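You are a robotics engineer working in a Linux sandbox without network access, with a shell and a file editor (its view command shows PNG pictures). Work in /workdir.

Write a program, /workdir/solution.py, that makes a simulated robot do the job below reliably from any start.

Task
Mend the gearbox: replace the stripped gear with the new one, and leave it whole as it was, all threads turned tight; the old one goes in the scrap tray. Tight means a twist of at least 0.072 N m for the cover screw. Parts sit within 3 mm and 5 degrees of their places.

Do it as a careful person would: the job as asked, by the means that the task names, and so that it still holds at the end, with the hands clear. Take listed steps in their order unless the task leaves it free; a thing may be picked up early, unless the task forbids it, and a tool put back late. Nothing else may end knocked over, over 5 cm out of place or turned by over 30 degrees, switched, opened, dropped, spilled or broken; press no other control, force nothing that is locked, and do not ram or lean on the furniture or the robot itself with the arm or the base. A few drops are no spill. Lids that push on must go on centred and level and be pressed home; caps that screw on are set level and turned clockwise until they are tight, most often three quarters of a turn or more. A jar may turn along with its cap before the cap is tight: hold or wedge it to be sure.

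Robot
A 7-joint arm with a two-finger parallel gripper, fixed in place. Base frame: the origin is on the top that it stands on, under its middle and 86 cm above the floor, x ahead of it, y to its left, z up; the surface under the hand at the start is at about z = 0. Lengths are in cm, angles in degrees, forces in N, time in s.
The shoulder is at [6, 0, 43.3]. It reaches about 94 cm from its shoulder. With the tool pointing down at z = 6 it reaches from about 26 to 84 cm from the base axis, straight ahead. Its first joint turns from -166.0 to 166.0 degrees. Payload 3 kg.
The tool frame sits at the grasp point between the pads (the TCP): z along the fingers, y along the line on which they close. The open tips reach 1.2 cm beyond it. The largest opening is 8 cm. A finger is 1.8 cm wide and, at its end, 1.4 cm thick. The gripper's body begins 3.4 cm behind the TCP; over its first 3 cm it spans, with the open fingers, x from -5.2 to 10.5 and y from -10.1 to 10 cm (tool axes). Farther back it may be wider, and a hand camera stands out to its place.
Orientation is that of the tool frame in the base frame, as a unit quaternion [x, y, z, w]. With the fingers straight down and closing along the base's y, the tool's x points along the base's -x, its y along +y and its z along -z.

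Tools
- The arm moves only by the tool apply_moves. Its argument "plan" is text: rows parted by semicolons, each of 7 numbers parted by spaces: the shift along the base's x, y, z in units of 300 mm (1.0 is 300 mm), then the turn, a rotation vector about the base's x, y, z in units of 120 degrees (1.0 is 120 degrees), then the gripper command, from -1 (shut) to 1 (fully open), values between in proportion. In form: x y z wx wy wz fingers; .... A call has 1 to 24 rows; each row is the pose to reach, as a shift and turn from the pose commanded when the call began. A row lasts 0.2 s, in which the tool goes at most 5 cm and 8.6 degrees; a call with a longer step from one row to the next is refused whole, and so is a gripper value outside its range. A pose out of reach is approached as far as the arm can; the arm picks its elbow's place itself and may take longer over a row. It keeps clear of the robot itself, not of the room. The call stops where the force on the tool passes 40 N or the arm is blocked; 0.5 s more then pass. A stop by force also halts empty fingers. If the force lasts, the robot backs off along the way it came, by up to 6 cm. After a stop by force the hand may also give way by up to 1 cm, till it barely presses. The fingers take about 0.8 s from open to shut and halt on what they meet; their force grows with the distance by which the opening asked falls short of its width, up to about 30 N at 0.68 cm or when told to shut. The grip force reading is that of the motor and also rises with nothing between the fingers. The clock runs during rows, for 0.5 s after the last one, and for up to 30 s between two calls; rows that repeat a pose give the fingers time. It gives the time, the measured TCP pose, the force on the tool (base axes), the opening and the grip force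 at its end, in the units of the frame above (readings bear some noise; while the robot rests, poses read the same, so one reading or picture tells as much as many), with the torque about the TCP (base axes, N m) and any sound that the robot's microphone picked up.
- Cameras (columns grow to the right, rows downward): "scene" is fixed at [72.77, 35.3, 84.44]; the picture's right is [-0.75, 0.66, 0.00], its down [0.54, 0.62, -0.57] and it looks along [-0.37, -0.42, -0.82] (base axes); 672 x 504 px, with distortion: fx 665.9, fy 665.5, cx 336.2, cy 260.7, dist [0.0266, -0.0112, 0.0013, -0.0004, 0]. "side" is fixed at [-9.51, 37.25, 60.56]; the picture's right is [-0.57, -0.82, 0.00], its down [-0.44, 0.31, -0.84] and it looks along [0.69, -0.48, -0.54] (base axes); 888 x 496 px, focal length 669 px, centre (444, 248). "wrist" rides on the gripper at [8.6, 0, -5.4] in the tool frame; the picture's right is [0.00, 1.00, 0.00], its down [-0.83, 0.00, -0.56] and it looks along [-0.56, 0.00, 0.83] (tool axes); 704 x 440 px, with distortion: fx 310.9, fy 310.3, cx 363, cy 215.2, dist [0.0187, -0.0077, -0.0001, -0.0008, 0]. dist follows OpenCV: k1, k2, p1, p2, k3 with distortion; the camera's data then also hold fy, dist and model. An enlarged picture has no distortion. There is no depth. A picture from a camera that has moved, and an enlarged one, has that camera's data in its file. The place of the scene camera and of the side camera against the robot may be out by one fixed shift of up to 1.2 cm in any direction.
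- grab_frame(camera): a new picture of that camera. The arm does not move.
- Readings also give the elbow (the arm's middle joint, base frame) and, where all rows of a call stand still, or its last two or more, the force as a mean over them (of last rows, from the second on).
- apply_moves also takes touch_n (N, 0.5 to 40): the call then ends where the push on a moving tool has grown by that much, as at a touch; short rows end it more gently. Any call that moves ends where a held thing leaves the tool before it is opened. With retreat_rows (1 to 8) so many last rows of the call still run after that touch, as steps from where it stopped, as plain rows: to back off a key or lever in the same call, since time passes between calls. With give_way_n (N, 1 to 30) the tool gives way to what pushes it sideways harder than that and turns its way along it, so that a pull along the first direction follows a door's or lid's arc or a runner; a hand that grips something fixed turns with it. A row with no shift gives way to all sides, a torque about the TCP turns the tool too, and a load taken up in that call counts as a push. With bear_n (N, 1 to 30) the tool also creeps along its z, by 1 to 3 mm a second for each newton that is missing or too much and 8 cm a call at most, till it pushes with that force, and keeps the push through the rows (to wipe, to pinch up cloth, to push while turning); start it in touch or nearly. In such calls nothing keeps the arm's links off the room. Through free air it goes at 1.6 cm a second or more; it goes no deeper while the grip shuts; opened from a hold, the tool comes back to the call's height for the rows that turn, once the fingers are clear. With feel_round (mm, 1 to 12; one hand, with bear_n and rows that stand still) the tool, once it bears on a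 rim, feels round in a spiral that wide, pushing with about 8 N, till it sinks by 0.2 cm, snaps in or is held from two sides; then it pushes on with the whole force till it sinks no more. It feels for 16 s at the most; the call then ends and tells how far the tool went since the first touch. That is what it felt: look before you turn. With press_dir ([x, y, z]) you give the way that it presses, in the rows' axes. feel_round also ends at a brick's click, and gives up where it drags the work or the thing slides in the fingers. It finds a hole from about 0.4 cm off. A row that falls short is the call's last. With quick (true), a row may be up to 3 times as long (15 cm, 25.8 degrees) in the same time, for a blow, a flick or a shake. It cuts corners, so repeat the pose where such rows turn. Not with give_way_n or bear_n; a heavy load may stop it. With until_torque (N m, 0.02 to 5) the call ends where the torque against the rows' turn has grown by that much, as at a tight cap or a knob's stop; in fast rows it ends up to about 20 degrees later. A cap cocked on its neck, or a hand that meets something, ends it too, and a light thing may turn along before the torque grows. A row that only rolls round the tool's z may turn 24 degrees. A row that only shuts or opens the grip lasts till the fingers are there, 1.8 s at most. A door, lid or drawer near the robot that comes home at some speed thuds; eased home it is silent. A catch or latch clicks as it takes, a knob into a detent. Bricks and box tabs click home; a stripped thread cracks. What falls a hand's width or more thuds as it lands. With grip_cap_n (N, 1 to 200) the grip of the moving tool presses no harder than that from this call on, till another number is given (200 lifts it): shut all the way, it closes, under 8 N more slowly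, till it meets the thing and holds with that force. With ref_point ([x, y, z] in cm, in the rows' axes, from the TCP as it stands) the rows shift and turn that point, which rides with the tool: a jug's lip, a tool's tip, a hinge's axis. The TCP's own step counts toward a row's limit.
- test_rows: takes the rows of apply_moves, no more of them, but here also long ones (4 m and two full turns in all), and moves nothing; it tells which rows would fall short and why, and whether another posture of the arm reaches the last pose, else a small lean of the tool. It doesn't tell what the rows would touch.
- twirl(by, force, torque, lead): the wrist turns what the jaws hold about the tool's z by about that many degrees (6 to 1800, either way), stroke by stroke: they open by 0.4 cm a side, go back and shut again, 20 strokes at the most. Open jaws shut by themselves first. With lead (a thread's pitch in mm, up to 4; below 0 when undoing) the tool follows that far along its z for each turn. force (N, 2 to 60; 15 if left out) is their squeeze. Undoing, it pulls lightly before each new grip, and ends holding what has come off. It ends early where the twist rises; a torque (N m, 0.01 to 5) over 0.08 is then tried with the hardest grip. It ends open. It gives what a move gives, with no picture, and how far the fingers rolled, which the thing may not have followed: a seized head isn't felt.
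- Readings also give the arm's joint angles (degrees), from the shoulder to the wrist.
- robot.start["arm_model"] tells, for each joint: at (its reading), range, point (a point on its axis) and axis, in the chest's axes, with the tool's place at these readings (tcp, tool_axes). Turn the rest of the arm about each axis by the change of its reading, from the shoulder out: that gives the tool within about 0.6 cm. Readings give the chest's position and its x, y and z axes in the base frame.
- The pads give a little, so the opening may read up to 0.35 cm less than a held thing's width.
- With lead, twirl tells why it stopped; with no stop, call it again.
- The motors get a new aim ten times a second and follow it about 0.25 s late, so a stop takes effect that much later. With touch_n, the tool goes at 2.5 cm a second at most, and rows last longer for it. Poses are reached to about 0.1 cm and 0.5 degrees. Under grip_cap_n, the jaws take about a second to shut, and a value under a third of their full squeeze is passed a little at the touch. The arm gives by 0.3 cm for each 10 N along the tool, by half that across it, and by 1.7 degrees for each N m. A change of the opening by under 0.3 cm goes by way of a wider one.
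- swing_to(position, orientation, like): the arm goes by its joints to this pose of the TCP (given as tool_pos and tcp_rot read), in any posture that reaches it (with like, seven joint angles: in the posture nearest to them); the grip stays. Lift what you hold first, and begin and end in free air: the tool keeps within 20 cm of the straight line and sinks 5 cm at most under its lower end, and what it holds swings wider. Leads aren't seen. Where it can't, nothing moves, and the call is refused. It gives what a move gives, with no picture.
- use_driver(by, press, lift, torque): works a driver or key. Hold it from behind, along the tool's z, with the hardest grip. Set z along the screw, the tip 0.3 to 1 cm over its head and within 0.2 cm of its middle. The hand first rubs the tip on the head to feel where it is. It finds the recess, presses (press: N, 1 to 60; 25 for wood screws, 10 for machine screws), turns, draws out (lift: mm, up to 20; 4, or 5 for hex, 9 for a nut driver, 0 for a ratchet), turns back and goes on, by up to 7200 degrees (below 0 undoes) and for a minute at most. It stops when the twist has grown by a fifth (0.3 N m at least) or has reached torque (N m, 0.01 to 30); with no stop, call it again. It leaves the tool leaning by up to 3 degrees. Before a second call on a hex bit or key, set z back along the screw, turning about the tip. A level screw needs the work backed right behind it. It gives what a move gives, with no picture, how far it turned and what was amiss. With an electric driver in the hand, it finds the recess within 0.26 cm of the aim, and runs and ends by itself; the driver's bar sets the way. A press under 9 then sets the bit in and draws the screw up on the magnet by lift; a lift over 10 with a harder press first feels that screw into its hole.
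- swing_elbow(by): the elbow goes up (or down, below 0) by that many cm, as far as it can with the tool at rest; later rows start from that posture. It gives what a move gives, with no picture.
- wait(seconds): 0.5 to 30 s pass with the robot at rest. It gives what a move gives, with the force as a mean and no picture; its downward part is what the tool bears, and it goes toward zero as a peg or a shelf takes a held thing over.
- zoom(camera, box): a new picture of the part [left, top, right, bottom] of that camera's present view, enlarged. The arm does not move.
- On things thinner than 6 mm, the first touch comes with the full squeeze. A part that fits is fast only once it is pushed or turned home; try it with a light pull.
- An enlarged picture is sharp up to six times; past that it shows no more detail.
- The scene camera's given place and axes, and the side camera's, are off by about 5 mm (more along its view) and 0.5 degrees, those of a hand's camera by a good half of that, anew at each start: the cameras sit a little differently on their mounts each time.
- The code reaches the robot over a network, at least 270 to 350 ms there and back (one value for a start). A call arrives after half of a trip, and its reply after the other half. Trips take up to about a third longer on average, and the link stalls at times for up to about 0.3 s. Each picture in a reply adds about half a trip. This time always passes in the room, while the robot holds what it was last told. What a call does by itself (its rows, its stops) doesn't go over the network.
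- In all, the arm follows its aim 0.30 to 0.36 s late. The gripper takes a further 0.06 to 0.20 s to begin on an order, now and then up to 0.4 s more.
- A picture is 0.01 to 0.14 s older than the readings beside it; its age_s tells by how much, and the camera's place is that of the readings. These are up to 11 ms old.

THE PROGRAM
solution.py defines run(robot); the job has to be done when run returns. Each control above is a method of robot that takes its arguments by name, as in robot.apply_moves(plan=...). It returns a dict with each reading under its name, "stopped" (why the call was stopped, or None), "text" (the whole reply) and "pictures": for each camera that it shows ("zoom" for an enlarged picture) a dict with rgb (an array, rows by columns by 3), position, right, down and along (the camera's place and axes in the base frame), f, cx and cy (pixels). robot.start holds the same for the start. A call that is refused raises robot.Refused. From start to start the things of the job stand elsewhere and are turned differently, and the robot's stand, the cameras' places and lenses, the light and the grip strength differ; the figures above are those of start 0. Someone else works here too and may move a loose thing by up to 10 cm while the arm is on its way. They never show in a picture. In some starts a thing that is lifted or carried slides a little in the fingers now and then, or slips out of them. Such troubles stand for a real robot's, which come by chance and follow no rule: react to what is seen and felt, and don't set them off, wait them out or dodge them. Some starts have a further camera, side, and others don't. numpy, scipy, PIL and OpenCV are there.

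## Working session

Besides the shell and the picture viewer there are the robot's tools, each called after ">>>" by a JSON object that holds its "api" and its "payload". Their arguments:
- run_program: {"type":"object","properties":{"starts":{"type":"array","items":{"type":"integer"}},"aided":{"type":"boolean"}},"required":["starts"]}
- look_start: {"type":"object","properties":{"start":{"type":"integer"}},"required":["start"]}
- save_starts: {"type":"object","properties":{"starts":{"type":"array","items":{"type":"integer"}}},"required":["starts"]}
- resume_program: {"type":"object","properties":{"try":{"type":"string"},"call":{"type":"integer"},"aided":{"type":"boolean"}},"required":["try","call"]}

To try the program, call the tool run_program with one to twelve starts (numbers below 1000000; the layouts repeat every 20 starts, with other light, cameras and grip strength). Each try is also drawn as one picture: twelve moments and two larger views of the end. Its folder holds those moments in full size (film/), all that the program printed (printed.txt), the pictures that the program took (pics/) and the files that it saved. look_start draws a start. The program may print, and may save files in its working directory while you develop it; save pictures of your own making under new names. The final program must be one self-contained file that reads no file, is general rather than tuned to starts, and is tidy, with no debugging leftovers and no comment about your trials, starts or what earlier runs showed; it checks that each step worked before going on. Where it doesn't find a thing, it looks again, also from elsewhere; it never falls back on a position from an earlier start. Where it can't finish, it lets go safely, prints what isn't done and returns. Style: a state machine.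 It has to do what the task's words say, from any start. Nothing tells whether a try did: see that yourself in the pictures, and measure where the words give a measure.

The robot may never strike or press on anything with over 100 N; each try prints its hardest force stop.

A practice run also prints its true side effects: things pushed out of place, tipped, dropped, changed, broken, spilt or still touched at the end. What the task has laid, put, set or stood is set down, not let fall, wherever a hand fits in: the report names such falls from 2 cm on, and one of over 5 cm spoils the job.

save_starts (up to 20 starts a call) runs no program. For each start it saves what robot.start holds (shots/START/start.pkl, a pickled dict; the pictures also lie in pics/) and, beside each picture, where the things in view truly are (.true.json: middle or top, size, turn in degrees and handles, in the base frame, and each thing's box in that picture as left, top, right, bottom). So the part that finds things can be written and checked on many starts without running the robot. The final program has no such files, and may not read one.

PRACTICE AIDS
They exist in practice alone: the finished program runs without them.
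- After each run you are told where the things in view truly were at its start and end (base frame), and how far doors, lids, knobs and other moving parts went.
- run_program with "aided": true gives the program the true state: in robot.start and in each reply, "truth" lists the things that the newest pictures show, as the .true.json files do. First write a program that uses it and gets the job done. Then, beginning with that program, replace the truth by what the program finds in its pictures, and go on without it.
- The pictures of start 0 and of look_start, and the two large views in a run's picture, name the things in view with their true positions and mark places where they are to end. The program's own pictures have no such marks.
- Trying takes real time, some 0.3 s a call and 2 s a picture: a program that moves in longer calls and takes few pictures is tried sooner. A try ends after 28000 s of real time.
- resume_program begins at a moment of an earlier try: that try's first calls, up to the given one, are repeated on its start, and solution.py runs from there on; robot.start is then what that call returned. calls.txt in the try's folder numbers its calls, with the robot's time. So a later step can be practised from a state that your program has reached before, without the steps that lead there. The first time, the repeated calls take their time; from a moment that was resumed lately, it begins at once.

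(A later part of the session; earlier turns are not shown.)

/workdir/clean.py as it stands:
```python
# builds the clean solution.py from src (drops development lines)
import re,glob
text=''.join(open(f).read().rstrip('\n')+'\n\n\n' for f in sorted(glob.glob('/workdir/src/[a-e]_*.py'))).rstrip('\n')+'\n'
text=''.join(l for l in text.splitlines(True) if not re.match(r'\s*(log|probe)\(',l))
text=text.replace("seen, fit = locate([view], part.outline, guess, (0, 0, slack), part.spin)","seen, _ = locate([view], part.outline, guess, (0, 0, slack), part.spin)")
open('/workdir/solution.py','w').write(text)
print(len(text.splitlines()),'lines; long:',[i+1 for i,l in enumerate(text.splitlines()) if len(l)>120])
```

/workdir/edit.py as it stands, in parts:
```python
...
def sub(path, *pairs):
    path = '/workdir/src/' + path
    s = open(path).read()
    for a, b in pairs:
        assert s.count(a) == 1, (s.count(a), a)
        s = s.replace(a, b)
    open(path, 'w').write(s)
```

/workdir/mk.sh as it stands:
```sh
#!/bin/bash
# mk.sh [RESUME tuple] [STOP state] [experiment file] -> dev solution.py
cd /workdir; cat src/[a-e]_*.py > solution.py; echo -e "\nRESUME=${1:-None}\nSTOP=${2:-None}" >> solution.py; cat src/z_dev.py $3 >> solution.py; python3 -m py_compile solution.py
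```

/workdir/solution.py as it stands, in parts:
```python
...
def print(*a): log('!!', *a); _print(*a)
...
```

```bash
cd /workdir && sed -n 1,270p src/d_job.py
```

```text
@dataclass(eq=False)
class Part:
    """A thing that is carried by its upright stem; heights count from its foot."""
    name: str
    outline: tuple
    shoulder: float         # the face on which the finger tips come to rest
    top: float              # the end of the stem
    stem: float             # its width
    seat: tuple             # the part's place in the gearbox
    entry: float            # how far above its seat it meets its pin
    span: float = 12.0      # the width of a close view of it
    fit: float = 0.43       # the fit to a picture above which it counts as seen
    spin: float = 0.0       # the turn to allow for; a gear's doesn't show
    hand_turn: float = 0.0  # the hand's yaw against the part's
    place: Frame = None     # where it was last known to be
    loose: bool = False     # whether it may have left that place

    @property
    def grip_height(self):
        return self.shoulder + TIPS + 0.1

    @property
    def touch_height(self):
        return self.place.origin[2] + self.shoulder + TIPS


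class Job:
    """The steps of the repair. Each raises Trouble unless it has worked."""

    def __init__(self, robot):
        self.robot = robot
        self.arm = Arm(robot)
        self.camera = HandCamera(robot, self.arm)
        self.views = {name: View(picture) for name, picture in robot.start["pictures"].items()}
        self.cover = Part("cover", COVER_OUTLINE, 0.6, 1.8, 2.15, (BUSH_U, 0, 8.0), 3.2,
                          span=26, fit=0.34, spin=25, hand_turn=-90)
        self.brass = Part("brass gear", BRASS_OUTLINE, 2.1, 5.6, 0.97, (BUSH_U, 0, 5.6), 1.8)
        self.old = Part("stripped gear", GEAR_OUTLINE, 1.39, 2.22, 0.92, (0, 0, 5.6), 2.8)
        self.new = Part("new gear", GEAR_OUTLINE, 1.39, 2.22, 0.92, (0, 0, 5.6), 2.8)
        self.bench = self.tray = self.held = None
        self.undone = {FAR_SCREW_U: 0, NEAR_SCREW_U: 0}
        self.vantages = cycle(((0, 0), (20, 60), (-25, -60), (10, -120)))

    # Finding things

    def survey(self):
        arm = self.arm
        rough, fit = spot_bench(self.views.values())
        require(fit > 0.12, "the gearbox was not seen")
        arm.face(heading(rough(10, 0) - arm.shoulder))
        arm.move(rough(10, 0, 32), arm.easy_yaw(rough.yaw))
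        arm.take_posture(rough(10, 0, 24), rough.yaw)
        views = []
        for hand, hand_turn, target in (((0, 0, 17), -80, (0, 0, 5)), ((0, 0, 17), 80, (0, 0, 5)),
                                        ((19, 0, 13), 0, (22, 0, 1))):
            self.hover(rough(*hand), rough.yaw + hand_turn, hand[2])
            views.append(self.camera.look(rough(*target), 28))
        self.bench, self.camera.error = calibrate(views, rough)
        for part in (self.cover, self.brass, self.old):
            part.place = self.bench.shifted(*part.seat)
        self.new.place, self.new.loose = self.bench.shifted(*GEAR_PEG), True

    def look_around(self):
        """Takes new pictures with the arm at another bearing from the middle of the scene camera's view."""
        scene = self.views["scene"]
        middle = scene.position - scene.axes[:, 2] * scene.position[2] / scene.axes[2, 2]
        bearing, wrist_angle = next(self.vantages)
        self.arm.face(heading(middle - self.arm.shoulder) + bearing, wrist_angle)
        self.take_views()

    def take_views(self):
        self.views = {name: View(self.robot.grab_frame(camera=name)["pictures"][name]) for name in self.views}

    def look_at(self, point, yaw, span):
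        """A view of the point from above it, or from as near to that as the arm is at ease."""
        shoulder = self.arm.shoulder
        outward = Frame(at_height(shoulder, 0), heading(point - shoulder))
        self.hover(outward(np.clip(gap(point, shoulder), 26, 75), 0), yaw)
        return self.camera.look(point, span)

    def ground(self, point):
        """The frame on the mat or on the table under the point."""
        u, v, _ = self.bench.local(point)
        return self.bench.shifted(u, v, MAT_TOP if np.all(np.abs([u - MAT_U, v]) < MAT_HALF) else 0)

    def find_tray(self):
        for attempt in range(4):
            if self.tray is None:
                if attempt:
                    self.take_views()
                found = [spot_tray(view, self.bench.origin, 42) for view in self.views.values()]
                self.tray = max(found, key=lambda pair: pair[1])[0]
            seen, fit = spot_tray(self.look_at(self.tray.origin, self.bench.yaw - 90, 99), self.tray.origin, 22)
            log('tray', seen, fit)
            near = gap(seen.origin, self.tray.origin) < 4
            self.tray = seen if fit > 0.45 else None
            if self.tray and near:
                return
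        raise Trouble("the scrap tray was not found")

    def find(self, part, yaw):
        """Checks from two sides that the part stands where it was left, and else searches for it."""
        for side in () if part.place.lean else (0, -60):
            view = self.look_at(part.place(0, 0, part.shoulder), yaw + side, part.span)
            seen, fit = locate([view], part.outline, part.place, (2, 2, 0), part.spin)
            log('find', part.name, fit, part.place.local(seen.origin), seen.yaw - part.place.yaw)
            if fit > part.fit:
                if part is self.cover or gap(seen.origin, part.place.origin) > 0.15:
                    part.place = seen
                return
        self.search(part)

    def gear_places(self, part, point, reach):
        """Where round the point a white gear's face may be: over the table or the gearbox, and not at another gear."""
        places = at_height(point, 4.8) + grid((reach, reach, 3.6), 0.3)
        u, v, z = self.bench.local(places).T
        possible = (z < 2.5) | (z > 6) & (abs(u) < 8) & (abs(v) < 4)
        for other in ((self.new if part is self.old else self.old).place.origin, self.bench(BLACK_GEAR_U, 0)):
            possible &= gap(places.T, other) > 2
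        return places[possible]

    def spot(self, part, point, reach, span):
        """Looks round the point from three sides; gives the part's frame, however it lies, and the fit."""
        views = [self.look_at(point, self.bench.yaw + side, span) for side in (-100, 0, 100)]
        if part is self.cover:
            seen, fit = locate(views, part.outline[:2], Frame(at_height(point, 1), 0), (reach, reach, 1))
        elif part is self.brass:
            seen, fit = spot_brass(views, point, reach)
        else:
            seen, fit = spot_gear(views, self.gear_places(part, point, reach))
        log('spot', self.bench.local(seen(0, 0, part.top / 2)), seen.lean, wrap(seen.yaw - self.bench.yaw), fit)
        if seen.lean < 12:
            return locate(views, part.outline, Frame(seen.origin, self.bench.yaw), (1.2, 1.2, 0.8), part.spin and 180)
        return seen, fit

    def search(self, part):
        """Looks for a part that has fallen or been moved: round the hand, its last place and the gearbox."""
        for point in (self.arm.aim, part.place.origin, self.bench(12, 6), self.bench(20, 0), self.bench(-4, 0)):
            seen, _ = self.spot(part, point, 17, 99)
            seen, fit = self.spot(part, seen(0, 0, part.shoulder), 3, part.span + 2)
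            log('seen', self.bench.local(seen(0, 0, part.top / 2)), seen.lean, fit)
            if fit > part.fit:
                part.place = seen
                return
        raise Trouble(f"the {part.name} was not found")

    # Carrying parts

    def hover(self, point, yaw, z=TRAVEL):
        arm = self.arm
        if arm.aim[2] < z - 0.3:
            arm.move_to_height(z)
        arm.move(at_height(point, z), arm.easy_yaw(yaw))

    def room(self, part, point, yaw, z):
        """The hand's distance from the gearbox and the brass gear, and from the leaflet and the robot's stand."""
        hand = point + HAND @ (turn(yaw) @ FINGERS_DOWN).T
        u, v, _ = self.bench.local(hand).T
        work = np.hypot(np.maximum(abs(u) - FAR_SCREW_U, 0), v).min() - 1.0
        if part is not self.brass:
            work = min(work, gap(hand.T, self.brass.place.origin).min() - 1.0)
        return work if z < COVER_TOP - 1 else np.inf, min(v.min() + 13 + 0.7 * z, gap(hand.T, (0, 0)).min() - 17)

    def free_pose(self, part, points, yaws, z, enough=0.9):
        """The first point and yaw at which the hand can come down to z with enough room, else with the most."""
        def merit(pose):
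            work, others = self.room(part, *pose, z)
            return work > 0.7, min(work, others, enough)

        arm = self.arm
        for point, yaw in sorted(product(points, map(arm.easy_yaw, yaws)), key=merit, reverse=True):
            way = arm.aim, at_height(point, 11), at_height(0.98 * point, z + 2), at_height(point, z)
            if arm.reaches(*((position, yaw) for position in way)):
                log('pose', self.bench.local(point), wrap(yaw - self.bench.yaw), np.array(self.room(part, point, yaw, z)))
                return point, yaw
        raise Trouble("the hand has no room to come down")

    def come_down(self, point, z):
        """Lowers the hand to this height over the point, stopping at anything that is in the way."""
        require(not self.arm.press_to(z, 5, 0.5), "something is in the way")
        self.arm.settle(at_height(point, z), 0.12)

    def touch_shoulder(self, part, tolerance):
        """Rests the open finger tips on the part; checks that it stands at its height."""
        touched = self.arm.press_to(part.touch_height - tolerance - 0.4, 3)
        require(touched and abs(self.arm.height - part.touch_height) < tolerance,
                f"the {part.name} is not at its height")

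    def take_fallen(self, part):
        """Takes a toppled gear by the end of its stem; gives how far the hand is from square to its lean."""
        arm, place = self.arm, part.place
        end = place(0, 0, min(part.top + 0.2, part.shoulder + 2.8))
        z = max(end[2] - 0.6, self.ground(end).origin[2] + 0.2) + TIPS
        turns = sorted(range(-180, 180, 15), key=lambda angle: (abs(wrap(angle, 180)), abs(angle)))
        _, yaw = self.free_pose(part, [end], np.add(place.yaw + 180, turns), z)
        self.hover(end, yaw)
        arm.jaws(part.stem + 1.3)
        self.come_down(end, z + 1.0)
        arm.press_to(z, 4)
        arm.jaws(0)
        require(self.holds(part), f"the fingers missed the {part.name}")
        self.held = part
        return wrap(yaw - place.yaw - 180)

    def set_upright(self, part):
        """Sets a toppled gear down on open table, with the hand leaning so as to right it as far as it can."""
        arm, spot = self.arm, self.bench.shifted(*FREE_SPOT)
        askew = self.take_fallen(part)
        self.hover(spot.origin, spot.yaw + LEAN_YAW + askew)
        arm.move_to_height(8)
        if abs(askew) < 20:
            arm.lean_to(min(part.place.lean, 55))
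        arm.press_to(2.3, 3, 0.2)
        self.release(spot)
        arm.move(arm.aim - 3 * arm.axes[:, 2], step=1.0)
        arm.move_to_height(TRAVEL)
        arm.lean_to(0)

    def lies_hub_up(self, part):
        return not shows_pinion(self.look_at(part.place(0, 0, part.shoulder), self.arm.yaw, part.span), part.place)

    def turn_over(self, part):
        """Carries a white gear to open table, takes it by its rim, and stands it on edge so that it tips over."""
        arm = self.arm
        self.lift(part)
        self.lay_aside(FREE_SPOT)
        self.hover(part.place.origin, self.bench.yaw + 90)
        arm.jaws(6)
        arm.lean_to(-35)
        self.come_down(part.place(0, -0.35), 3)
        arm.press_to(1.85, 4)
        arm.jaws(0)
        require(arm.width > 3.9, f"the fingers missed the rim of the {part.name}")
        arm.move(at_height(arm.aim, 4.5), arm.easy_yaw(self.bench.yaw + LEAN_YAW))
        arm.lean_to(65)
        arm.press_to(2.9, 3, 0.2)
        arm.jaws(6)
        arm.move_to_height(TRAVEL)
        arm.lean_to(0)

    def holds(self, part):
        return abs(self.arm.width - part.stem) < 0.3

    def take_hold(self, part):
        arm = self.arm
        self.hover(part.place.origin, part.place.yaw + part.hand_turn)
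        arm.jaws(part.stem + 1.3)
        self.come_down(part.place.origin, part.touch_height + 1.5)
        self.touch_shoulder(part, 0.5)
        arm.move_to_height(arm.aim[2] + 0.1)
        arm.jaws(0)
        require(self.holds(part), f"the fingers missed the {part.name}")

    def pick(self, part):
        """Finds the part, sets it upright if need be, and lifts it."""
        if self.held is part:
            return
        for _ in range(6):
            if part.loose:
                self.find(part, part.place.yaw + part.hand_turn)
            if part.place.lean and part is self.old:
                self.take_fallen(part)
                return
            if part.place.lean:
                self.set_upright(part)
            elif part is self.new and self.lies_hub_up(part):
                self.turn_over(part)
            else:
                self.lift(part)
                return
```

```bash
cd /workdir && sed -n 270,520p src/d_job.py; cat src/z_dev.py
```

```text
                return
        raise Trouble(f"the {part.name} does not stand up")

    def lift(self, part):
        """Takes an upright part by its stem and draws it off its pin."""
        arm = self.arm
        if part.touch_height < COVER_TOP - 1:
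            turns = (-90, 90) if part is self.cover else sorted(range(-180, 180, 5), key=abs)
            _, yaw = self.free_pose(part, [part.place.origin], np.add(part.place.yaw, turns), part.touch_height)
            part.hand_turn = wrap(yaw - part.place.yaw)
        part.loose = True
        self.take_hold(part)
        gripped_at = arm.aim[2]
        if all(arm.press_to(gripped_at + part.entry + 0.5, 15, 0.25) for _ in range(3)):
            arm.press_to(gripped_at, 5)
            part.loose = False
            raise Stuck(f"the {part.name} is stuck")
        self.held = part
        require(self.holds(part), f"the {part.name} slipped from the fingers")

    def lift_cover(self):
        """Picks the cover up; if it is still held down, the screws are turned further out."""
        try:
            self.pick(self.cover)
        except Stuck:
            self.recover()
            for u in (FAR_SCREW_U, NEAR_SCREW_U):
                self.undo_screw(u)
            raise

    def check_grip(self):
        """Checks that the part is still held and, where it matters, looks how far it has turned in the fingers."""
        arm, part = self.arm, self.held
        require(self.holds(part), f"the {part.name} slipped from the fingers")
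        if part.spin:
            slack = (part.top - part.shoulder) / 2
            guess = Frame(arm.position - UP * (part.grip_height + slack - 0.1), arm.yaw - part.hand_turn)
            view = self.camera.look(guess(0, 0, part.shoulder), part.span)
            seen, fit = locate([view], part.outline, guess, (0, 0, slack), part.spin)
            part.hand_turn = arm.yaw - seen.yaw
            log('GRIP', part.name, 'slide', arm.height - seen.origin[2] - part.grip_height, 'turn', seen.yaw - guess.yaw, 'fit', fit)

    def bring_over(self, place):
        """Holds the part over the place, turned as it should stand there."""
        self.hover(place.origin, place.yaw + self.held.hand_turn)
        self.check_grip()
        if self.held.spin:
            self.hover(place.origin, place.yaw + self.held.hand_turn)

    def lower(self, place, height):
        """Lowers the held part till its foot is this high above the place, or till it meets something."""
        z = place.origin[2] + self.held.grip_height + height
        if not self.arm.press_to(z, 4, 0.5):
            self.arm.settle(at_height(place.origin, z), 0.07)

    def regrip(self, z):
        """Slides the barely open fingers down the stem of a part that stands, in case it has slid in them."""
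        arm = self.arm
        arm.jaws(self.held.stem + 0.2)
        arm.press_to(z - 0.5, 3)
        arm.move_to_height(arm.aim[2] + 0.1)
        arm.jaws(0)

    def release(self, place):
        part, self.held = self.held, None
        part.place = place
        self.arm.jaws(part.stem + 1.3)

    def set_down(self, place):
        """Lowers the held part till it stands at the place below, and lets go."""
        arm, part = self.arm, self.held
        self.lower(place, 1.2)
        require(arm.press_to(place.origin[2] + part.grip_height - 0.8, 4), f"nothing bears the {part.name}")
        require(self.holds(part), f"the {part.name} slipped from the fingers")
        require(arm.height < place.origin[2] + part.top + TIPS + 0.1, f"something is in the way of the {part.name}")
        self.release(place)

    def slide_on(self, place):
        """Slides the held part home on its pin, lets go and feels that it is down."""
        arm, part = self.arm, self.held
        home = place.origin[2] + part.grip_height
        self.bring_over(place)
        self.lower(place, part.entry + 0.7)
        for wiggle in (1, -1, 2.5, -2.5, 0):
            arm.press_to(home - 0.4, 3, 0.1)
            if arm.height > home + 0.06:
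                arm.feel_in()
            if arm.height > home + 0.2:
                self.regrip(home)
            require(self.holds(part), f"the {part.name} slipped from the fingers")
            if arm.height < home + 0.2:
                break
            self.check_grip()
            arm.move(at_height(place.origin, arm.height + 0.3), arm.easy_yaw(place.yaw + part.hand_turn + wiggle))
        else:
            raise Trouble(f"the {part.name} does not go onto its pin")
        self.release(place)
        arm.move_to_height(home + 0.4)
        self.touch_shoulder(part, 0.16)
        arm.move_to_height(TRAVEL)

    def lay_aside(self, spot):
        place = self.bench.shifted(*spot)
        self.bring_over(place)
        self.set_down(place)

    def park_brass(self):
        """Stands the brass gear on the spare peg or, where that is out of reach, in the bush of the cover."""
        place = self.bench.shifted(*SPARE_PEG)
        if not self.arm.reaches(*((place(2, 0, z), self.arm.easy_yaw(place.yaw)) for z in (TRAVEL, 3))):
            self.find(self.cover, place.yaw)
            place = self.cover.place.shifted(0, 0, 0.2)
        self.slide_on(place)

    def scrap(self):
        arm, part = self.arm, self.old
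        self.find_tray()
        spots = [self.tray(u, v, TRAY_FLOOR) for u in (0, -2.2, 2.2) for v in (0, -0.7, 0.7)]
        yaws = [arm.yaw_for_wrist(angle) for angle in range(-180, 91, 10)]
        spot, yaw = self.free_pose(part, spots, yaws, TRAY_FLOOR + part.grip_height - 0.8, enough=10)
        above = arm.aim
        arm.turn_to(yaw)
        arm.move(at_height(spot, 11))
        self.set_down(Frame(spot, yaw))
        arm.move_to_height(11)
        arm.move(above)
        self.find_tray()
        self.find(part, arm.yaw)
        u, v, _ = self.tray.local(part.place.origin)
        require(abs(u) < TRAY_ROOM[0] and abs(v) < TRAY_ROOM[1], "the stripped gear is not in the tray")

    def fit_cover(self):
        self.slide_on(self.bench.shifted(*self.cover.seat))

    def fit_gear(self):
        """Slides the held gear onto its pin, with the fingers across the row of gears."""
        part = self.held
        part.hand_turn = np.clip(wrap(part.hand_turn, 180), -45, 45)
        self.slide_on(self.bench.shifted(*part.seat))

    # Screws

    def go_to_screw(self, u):
        arm = self.arm
        if arm.elbow_lean(arm.reading["joint angles"]) > ELBOW_LEAN + 20:
            self.hover(self.bench(10, 0), self.bench.yaw)
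            arm.move_to_height(24)
            arm.take_posture(arm.aim, self.bench.yaw)
            arm.move_to_height(TRAVEL)
        self.hover(self.bench(u, 0), self.bench.yaw, TRAVEL - 1)
        arm.jaws(1.7)
        self.come_down(self.bench(u, 0), COVER_TOP + TIPS + 0.6)

    def grip_screw(self, u, wrist_angle, tips_over_cover):
        """Winds the open hand back over the screw and takes its head."""
        arm, low = self.arm, self.bench(u, 0, COVER_TOP + TIPS)
        arm.jaws(1.7)
        arm.move(low + 0.6 * UP)
        arm.turn_to(arm.yaw_for_wrist(wrist_angle))
        arm.settle(low + 0.4 * UP, 0.1)
        arm.settle(low + tips_over_cover * UP, 0.2, 0.07)
        arm.jaws(0)
        require(0.6 < arm.width < 1.0, "the fingers missed the screw's head")

    def undo_screw(self, u):
        """Turns the screw out of its thread and leaves it standing in the cover."""
        arm = self.arm
        self.go_to_screw(u)
        for _ in range(16):
            self.grip_screw(u, 50, 0.1 if self.undone[u] < 600 else 0.2)
            before = arm.yaw
            arm.roll(220, climb=0.05)
            self.undone[u] += arm.yaw - before
            gripped_at = arm.aim[2]
            if self.undone[u] > 1900 and not arm.press_to(gripped_at + 0.45, 5, 0.1) and arm.width > 0.6:
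                arm.press_to(gripped_at - 0.2, 3, 0.1)
                arm.jaws(1.7)
                arm.move_to_height(TRAVEL - 1)
                return
        raise Trouble("a screw does not come out")

    def touch_head(self, u):
        """Rests the shut finger tips on the screw's head; gives how far it stands proud."""
        arm, top = self.arm, self.bench(u, 0, HEAD_TOP + TIPS)
        arm.jaws(1.7)
        arm.move(top + UP)
        arm.turn_to(arm.yaw_for_wrist(-120))
        arm.jaws(0)
        arm.settle(top + 0.8 * UP)
        require(arm.press_to(top[2] - 0.3, 3, 0.1), "the screw's head was not felt")
        return arm.height - top[2]

    def tighten_screw(self, u):
        """Runs the screw home between the fingers, then turns it with the tips pressed on its head."""
        arm = self.arm
        self.go_to_screw(u)
        for stroke in range(16):
            self.grip_screw(u, -140, 0.2)
            resists = arm.roll(-220, climb=-0.06, until_torque=0.06)
            if (resists or stroke > 10) and self.touch_head(u) < 0.07:
                break
        else:
            raise Trouble("a screw does not go home")
        probe(self, u, 'seated')
        self.grip_screw(u, -140, 0.12)
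        arm.roll(-66)
        probe(self, u, 'plain')
        self.touch_head(u)
        arm.follow([(arm.aim, arm.yaw, 0)] * 8, bear_n=30)
        stopped = arm.roll(-66, bear_n=30, until_torque=TIGHT)
        probe(self, u, 'topcheck')
        arm.roll(-66, bear_n=30)
        arm.move_to_height(TRAVEL - 1)
        probe(self, u, 'top')
        require("torque" in stopped, "a screw does not get tight")

    # Getting clear

    def recover(self):
        """Lets go of all but a part that is still carried, and rises."""
        arm = self.arm
        if self.held and not self.holds(self.held):
            self.held = None
        if not self.held:
            arm.jaws(max(arm.opening, arm.width + 1.0))
        if arm.height < TRAVEL - 1.5:
            arm.move_to_height(TRAVEL - 1)
        arm.lean_to(0)

    def withdraw(self):
        if self.held:
            self.lay_aside(FREE_SPOT)
        if self.bench:
            self.hover(self.bench(10, 0), self.bench.yaw)
            self.arm.move_to_height(28)
        self.arm.jaws(8)




# ---------------- development harness ----------------
import pickle, os, time
np.set_printoptions(precision=2, suppress=True, linewidth=200)
_log = open('log.txt', 'w', buffering=1)
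def log(*a): _log.write(' '.join(f'{x:.2f}' if isinstance(x, (float, np.floating)) else str(x) for x in a) + '\n')
BENCH = [None]
_print = print
def print(*a): log('!!', *a); _print(*a)
_SKIP = ('clock','tool_pos','tcp_rot','force','ft_torque','gripper_width','finger_force','text','truth','pictures','joint angles','elbow','chest position','chest axes','arm_model',"joints allow a turn about the tool's z of",'stops so far','mean force')
class Spy:
    def __init__(s, robot): s.r = robot; s.start = robot.start; s.Refused = robot.Refused; s.n = RESUME[1] if RESUME else 0; s.job = None; s.truth = None; s.seen = set()
    def __getattr__(s, name):
        def call(**kw):
            l = getattr(s.r, name)(**kw); s.n += 1
            opt = {k: v for k, v in kw.items() if k not in ('plan', 'like', 'position', 'orientation', 'box')}
            if 'tool_pos' in l and name not in ('zoom', 'grab_frame'):
                p = np.array(l['tool_pos']); b = s.job and s.job.bench
                yaw = heading(-Rotation.from_quat(l['tcp_rot']).as_matrix()[:, 0]) - (b.yaw if b else 0)
                log(f'  {s.n} {l["clock"]}', name[:5], opt or '', b.local(p) if b else p, f'y{wrap(yaw):.0f} j7 {l["joint angles"][6]:.0f} el{s.job.arm.elbow_lean(l["joint angles"]):.0f}', 'F', l['force'], 'T', l['ft_torque'][2], 'w', l['gripper_width'], l['finger_force'], (l['stopped'] or '').split('; the comm')[0][-110:], {k: v for k, v in l.items() if not k.startswith('stopped') and k not in _SKIP} or '')
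            elif name != 'test_rows': log(f'  {s.n}', name, opt)
            if l.get('truth'):
                s.truth = l['truth']; b = s.job and s.job.bench
                if b:
                    out = []
                    for t in l['truth']:
                        if 'centre' in t and any(n in t['name'] for n in ('gear', 'cover', 'scrap')):
                            c = b.local(np.array(t['centre'])); text = f'{t["name"][:9]} {c.round(1)} y{wrap(t["yaw"]-b.yaw-180):.0f} t{t["tilt"]}'
                            if (t['name'], text) not in s.seen: out.append(text)
                    s.seen = {(t['name'], f'{t["name"][:9]} {b.local(np.array(t["centre"])).round(1)} y{wrap(t["yaw"]-b.yaw-180):.0f} t{t["tilt"]}') for t in l['truth'] if 'centre' in t}
                    if out: log('     truth', '; '.join(out))
            return l
        return call
def probe(job, u, tag):
    if 'truth' in job.robot.start:
        job.robot.r.zoom(camera='wrist', box=[300, 280, 440, 368]) if False else None
        job.camera.look(job.bench(u, 0, 9), 4)
        log('PROBE', tag, [round(wrap(180 + job.bench.yaw - t['yaw'])) for t in job.robot.truth if t['name'] == 'cover screw' and gap(t['centre'], job.bench(u, 0)) < 2])
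_states, _run = states, run
_KEEP = lambda job: {k: v for k, v in job.__dict__.items() if k not in ('robot', 'arm', 'camera', 'vantages')}
def states(job):
    job.robot.job = job; table = _states(job)
    def wrapped(name, action):
        def go():
            BENCH[0] = job.bench
            log('==', name, 'call', job.robot.n)
            plain = lambda f: f and (f.origin, f.yaw, f.lean)
            pickle.dump(dict(state=name, bench=plain(job.bench), tray=plain(job.tray), error=job.camera.error, held=job.held and job.held.name, undone=job.undone,
                             parts={p.name: (plain(p.place), p.loose, p.hand_turn) for p in (job.cover, job.brass, job.old, job.new)}, opening=job.arm.opening), open(f'state_{job.robot.n}.pkl', 'wb'))
            action()
            if name == 'find the gearbox': log('bench', job.bench, job.camera.error)
        return go
    table = {k: (wrapped(k, a), b, c) for k, (a, b, c) in table.items()}
    if RESUME:
        n = max(k for k in (int(f[6:-4]) for f in os.listdir(f'/workdir/runs/{RESUME[0]}') if f.startswith('state_')) if k <= RESUME[1])
        d = pickle.load(open(f'/workdir/runs/{RESUME[0]}/state_{n}.pkl', 'rb')); F = lambda t: t and Frame(*t)
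        job.arm.reading = job.robot.now; job.arm.take_measured_aim(); job.arm.opening = d['opening']
        job.bench, job.tray, job.camera.error, job.undone = F(d['bench']), F(d['tray']), d['error'], d['undone']
        for p in (job.cover, job.brass, job.old, job.new):
            p.place, p.loose = F(d['parts'][p.name][0]), d['parts'][p.name][1]
            p.hand_turn = (*d['parts'][p.name], p.hand_turn)[2]
            if d['held'] == p.name: job.held = p
        table['find the gearbox'] = (lambda: None, d['state'], d['state'])
        if 'experiment' in globals(): table['find the gearbox'] = (lambda: (BENCH.__setitem__(0, job.bench), experiment(job)), THEN, 'done')
    elif 'experiment' in globals(): table['undo the far screw'] = (lambda: experiment(job), THEN, 'done')
    if STOP: table = {k: (a, 'done' if k == STOP else b, c) for k, (a, b, c) in table.items()}
    return table
def run(robot):
    spy = Spy(robot)
    if RESUME:
        spy.now = robot.start; spy.start = pickle.load(open(f'/workdir/runs/{RESUME[0]}/start.pkl', 'rb'))
        if 'truth' not in robot.start: spy.start.pop('truth', None)
    pickle.dump(spy.start, open('start.pkl', 'wb'))
    _run(spy)
THEN = 'done'
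```

```bash
cd /workdir && grep -n "==\|!!" runs/046_start2028/log.txt | head -30 && ./mk.sh "('046_start2028',240)" "'lay the cover aside'"
```

```text
1:== find the gearbox call 0
12:== undo the far screw call 9
114:== undo the near screw call 91
219:== lift the cover call 174
299:!! Trouble: the cover is stuck.
301:== lift the cover call 240
393:!! Trouble: the cover was not found.
395:== lift the cover call 315
487:!! Trouble: the cover was not found.
489:== lift the cover call 390
581:!! Trouble: the cover was not found.
583:== lift the cover call 465
675:!! Trouble: the cover was not found.
680:!! Not done: lift the cover, lay the cover aside, lift the brass gear, park the brass gear, lift the stripped gear, scrap the stripped gear, fetch the new gear, fit the new gear, fetch the brass gear, fit the brass gear, fetch the cover, fit the cover, tighten the far screw, tighten the near screw.
```

>>> {"api": "resume_program", "payload": {"try": "046_start2028", "call": 240, "aided": true}}

```text
start 2028: the program ran to its end; ended at 515 s after 24 calls; force stops 0; side effects: none; picture: runs/047_start2028/film.png
truly, at the start (base frame, cm): black gear middle [38.7, -4.9, 6.4], turned 180.0 degrees; new gear middle [54.9, -0.4, 1.5], turned 180.0 degrees; brass output gear middle [32.8, -4.9, 8.4], turned 180.0 degrees; gearbox cover middle [35.9, -4.9, 8.9], turned 180.0 degrees; cover screw middle [43.2, -4.9, 8.2], turned 180.0 degrees; cover screw middle [28.6, -4.9, 8.2], turned 180.0 degrees; stripped gear middle [35.9, -4.9, 6.7], turned 180.0 degrees; scrap tray top [21.0, -13.0, 0.4], turned 103.0 degrees; leaflet middle [39.7, -34.7, 13.3], turned -171.0 degrees; black wall adapter middle [50.0, -55.3, 17.0], turned 180.0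 degrees; outlet box middle [50.0, -59.9, 14.0], turned 180.0 degrees; scrap tray middle [21.0, -13.0, 1.3], turned 103.0 degrees
truly, at the end (base frame, cm): black gear middle [38.7, -4.9, 6.4], turned 180.0 degrees; new gear middle [54.9, -0.4, 1.5], turned 180.0 degrees; brass output gear middle [32.8, -4.9, 8.4], turned 180.0 degrees; gearbox cover middle [58.6, -10.3, 2.7], turned 178.0 degrees; cover screw middle [65.9, -10.6, 2.0], turned 68.0 degrees; cover screw middle [51.2, -10.1, 2.0], turned -170.0 degrees; stripped gear middle [35.9, -4.9, 6.7], turned 180.0 degrees; scrap tray top [21.0, -13.0, 0.4], turned 103.0 degrees; cross screwdriver middle [24.3, 4.6, 1.5], turned 160.0 degrees; leaflet middle [39.7, -34.7, 13.3], turned -171.0 degrees; scrap tray middle [21.0, -13.0, 1.3], turned 103.0 degrees
The gearbox is mended.
```

```bash
cd /workdir && grep -n "allowed" src/*.py; python3 - <<'E'
import re
from edit import *
E
cat edit.py; python3 clean.py; python3 - <<'E'
import ast,re
src=open('/workdir/solution.py').read()
tree=ast.parse(src)
names=[n.id for n in ast.walk(tree) if isinstance(n,ast.Name)]
attrs=[n.attr for n in ast.walk(tree) if isinstance(n,ast.Attribute)]
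from collections import Counter
c=Counter(names)+Counter(attrs)
# unused defs
for n in ast.walk(tree):
    if isinstance(n,(ast.FunctionDef,ast.ClassDef)) and c[n.name]==0: print('unused def',n.name)
    if isinstance(n,(ast.Import,ast.ImportFrom)):
        for a in n.names:
            if c[(a.asname or a.name)]==0: print('unused import',a.name)
for n in tree.body:
    if isinstance(n,ast.Assign):
        for t in ast.walk(n.targets[0]):
            if isinstance(t,ast.Name) and c[t.id]<2: print('unused const',t.id)
for f in ast.walk(tree):
    if isinstance(f,ast.FunctionDef):
        loads={n.id for n in ast.walk(f) if isinstance(n,ast.Name) and isinstance(n.ctx,ast.Load)}
        stores={n.id for n in ast.walk(f) if isinstance(n,ast.Name) and isinstance(n.ctx,ast.Store)}|{a.arg for a in f.args.args}
        u=stores-loads-{'_','self'}
        if u: print(f.name,u)
print(re.findall(r'#.*',src))
E
```

```text
src/b_vision.py:99:def locate(views, outline, guess, reach, spin=0.0, allowed=None):
src/b_vision.py:105:        origins = origins[allowed(origins)] if allowed else origins
src/b_vision.py:114:        guess, reach, spin, allowed = best[0], np.minimum(reach, step), min(spin, swing), None
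def between(path, a, b, new):
    path = '/workdir/src/' + path
    s = open(path).read(); i = s.index(a); j = s.index(b, i)
    open(path, 'w').write(s[:i] + new + s[j:])
def sub(path, *pairs):
    path = '/workdir/src/' + path
    s = open(path).read()
    for a, b in pairs:
        assert s.count(a) == 1, (s.count(a), a)
        s = s.replace(a, b)
    open(path, 'w').write(s)
1157 lines; long: []
unused def run
unused def __call__
unused def __init__
unused def __init__
unused def __init__
unused def __init__
['# The robot.', "# the finger tips' reach beyond the TCP", "# the middle of joint 7's range", '# the part of a roll that joint 7 takes', "# the TCP's height at which a held part clears the gearbox", '# The bench. A mark is a level circle: u, v, z and radius.', '# of a screw that is home', '# the direction in which the hand has room and reach to lean at that spot', '# half its inner length and width', '# the twist asked for, with a margin', "# The parts' shapes, from the middle of their foot. A solid is its corners and whether it is golden.", '# the face on which the finger tips come to rest', '# the end of the stem', '# its width', "# the part's place in the gearbox", '# how far above its seat it meets its pin', '# the width of a close view of it', '# the fit to a picture above which it counts as seen', "# the turn to allow for; a gear's doesn't show", "# the hand's yaw against the part's", '# where it was last known to be', '# whether it may have left that place', '# Finding things', '# Carrying parts', '# Screws', '# Getting clear']
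```

```bash
cd /workdir && python3 - <<'E'
from edit import *
sub('b_vision.py',
("def locate(views, outline, guess, reach, spin=0.0, allowed=None):","def locate(views, outline, guess, reach, spin=0.0):"),
("""        origins = origins[allowed(origins)] if allowed else origins
        if not len(origins):
            return guess, 0.0
""",""),
("guess, reach, spin, allowed = best[0], np.minimum(reach, step), min(spin, swing), None","guess, reach, spin = best[0], np.minimum(reach, step), min(spin, swing)"))
E
python3 clean.py && python3 -m py_compile solution.py && cp solution.py clean_v7b.py
cat runs/046_*/log.txt | grep -v truth | grep -o " w [0-9.]* [0-9.]* .*" | sed 's/^ w [0-9.]* [0-9.]* //; s/[0-9.-]\+/N/g' | sort | uniq -c | sort -rn | head -20
```

```text
1154 lines; long: []
   5541  
    276 stopped in row N: the force on the tool changed by as much as was asked 
     44 stopped in row N: the torque grew by the amount asked 
     28 stopped in row N: it sank and bears again, or is held from two sides {'the tool went since the first touch': [N, N, N]}
      3  {'the tool went since the first touch': [N, N, N]}
      1 stopped in row N: the force on the tool passed its limit at N N (the readings are from after the stop) 
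```

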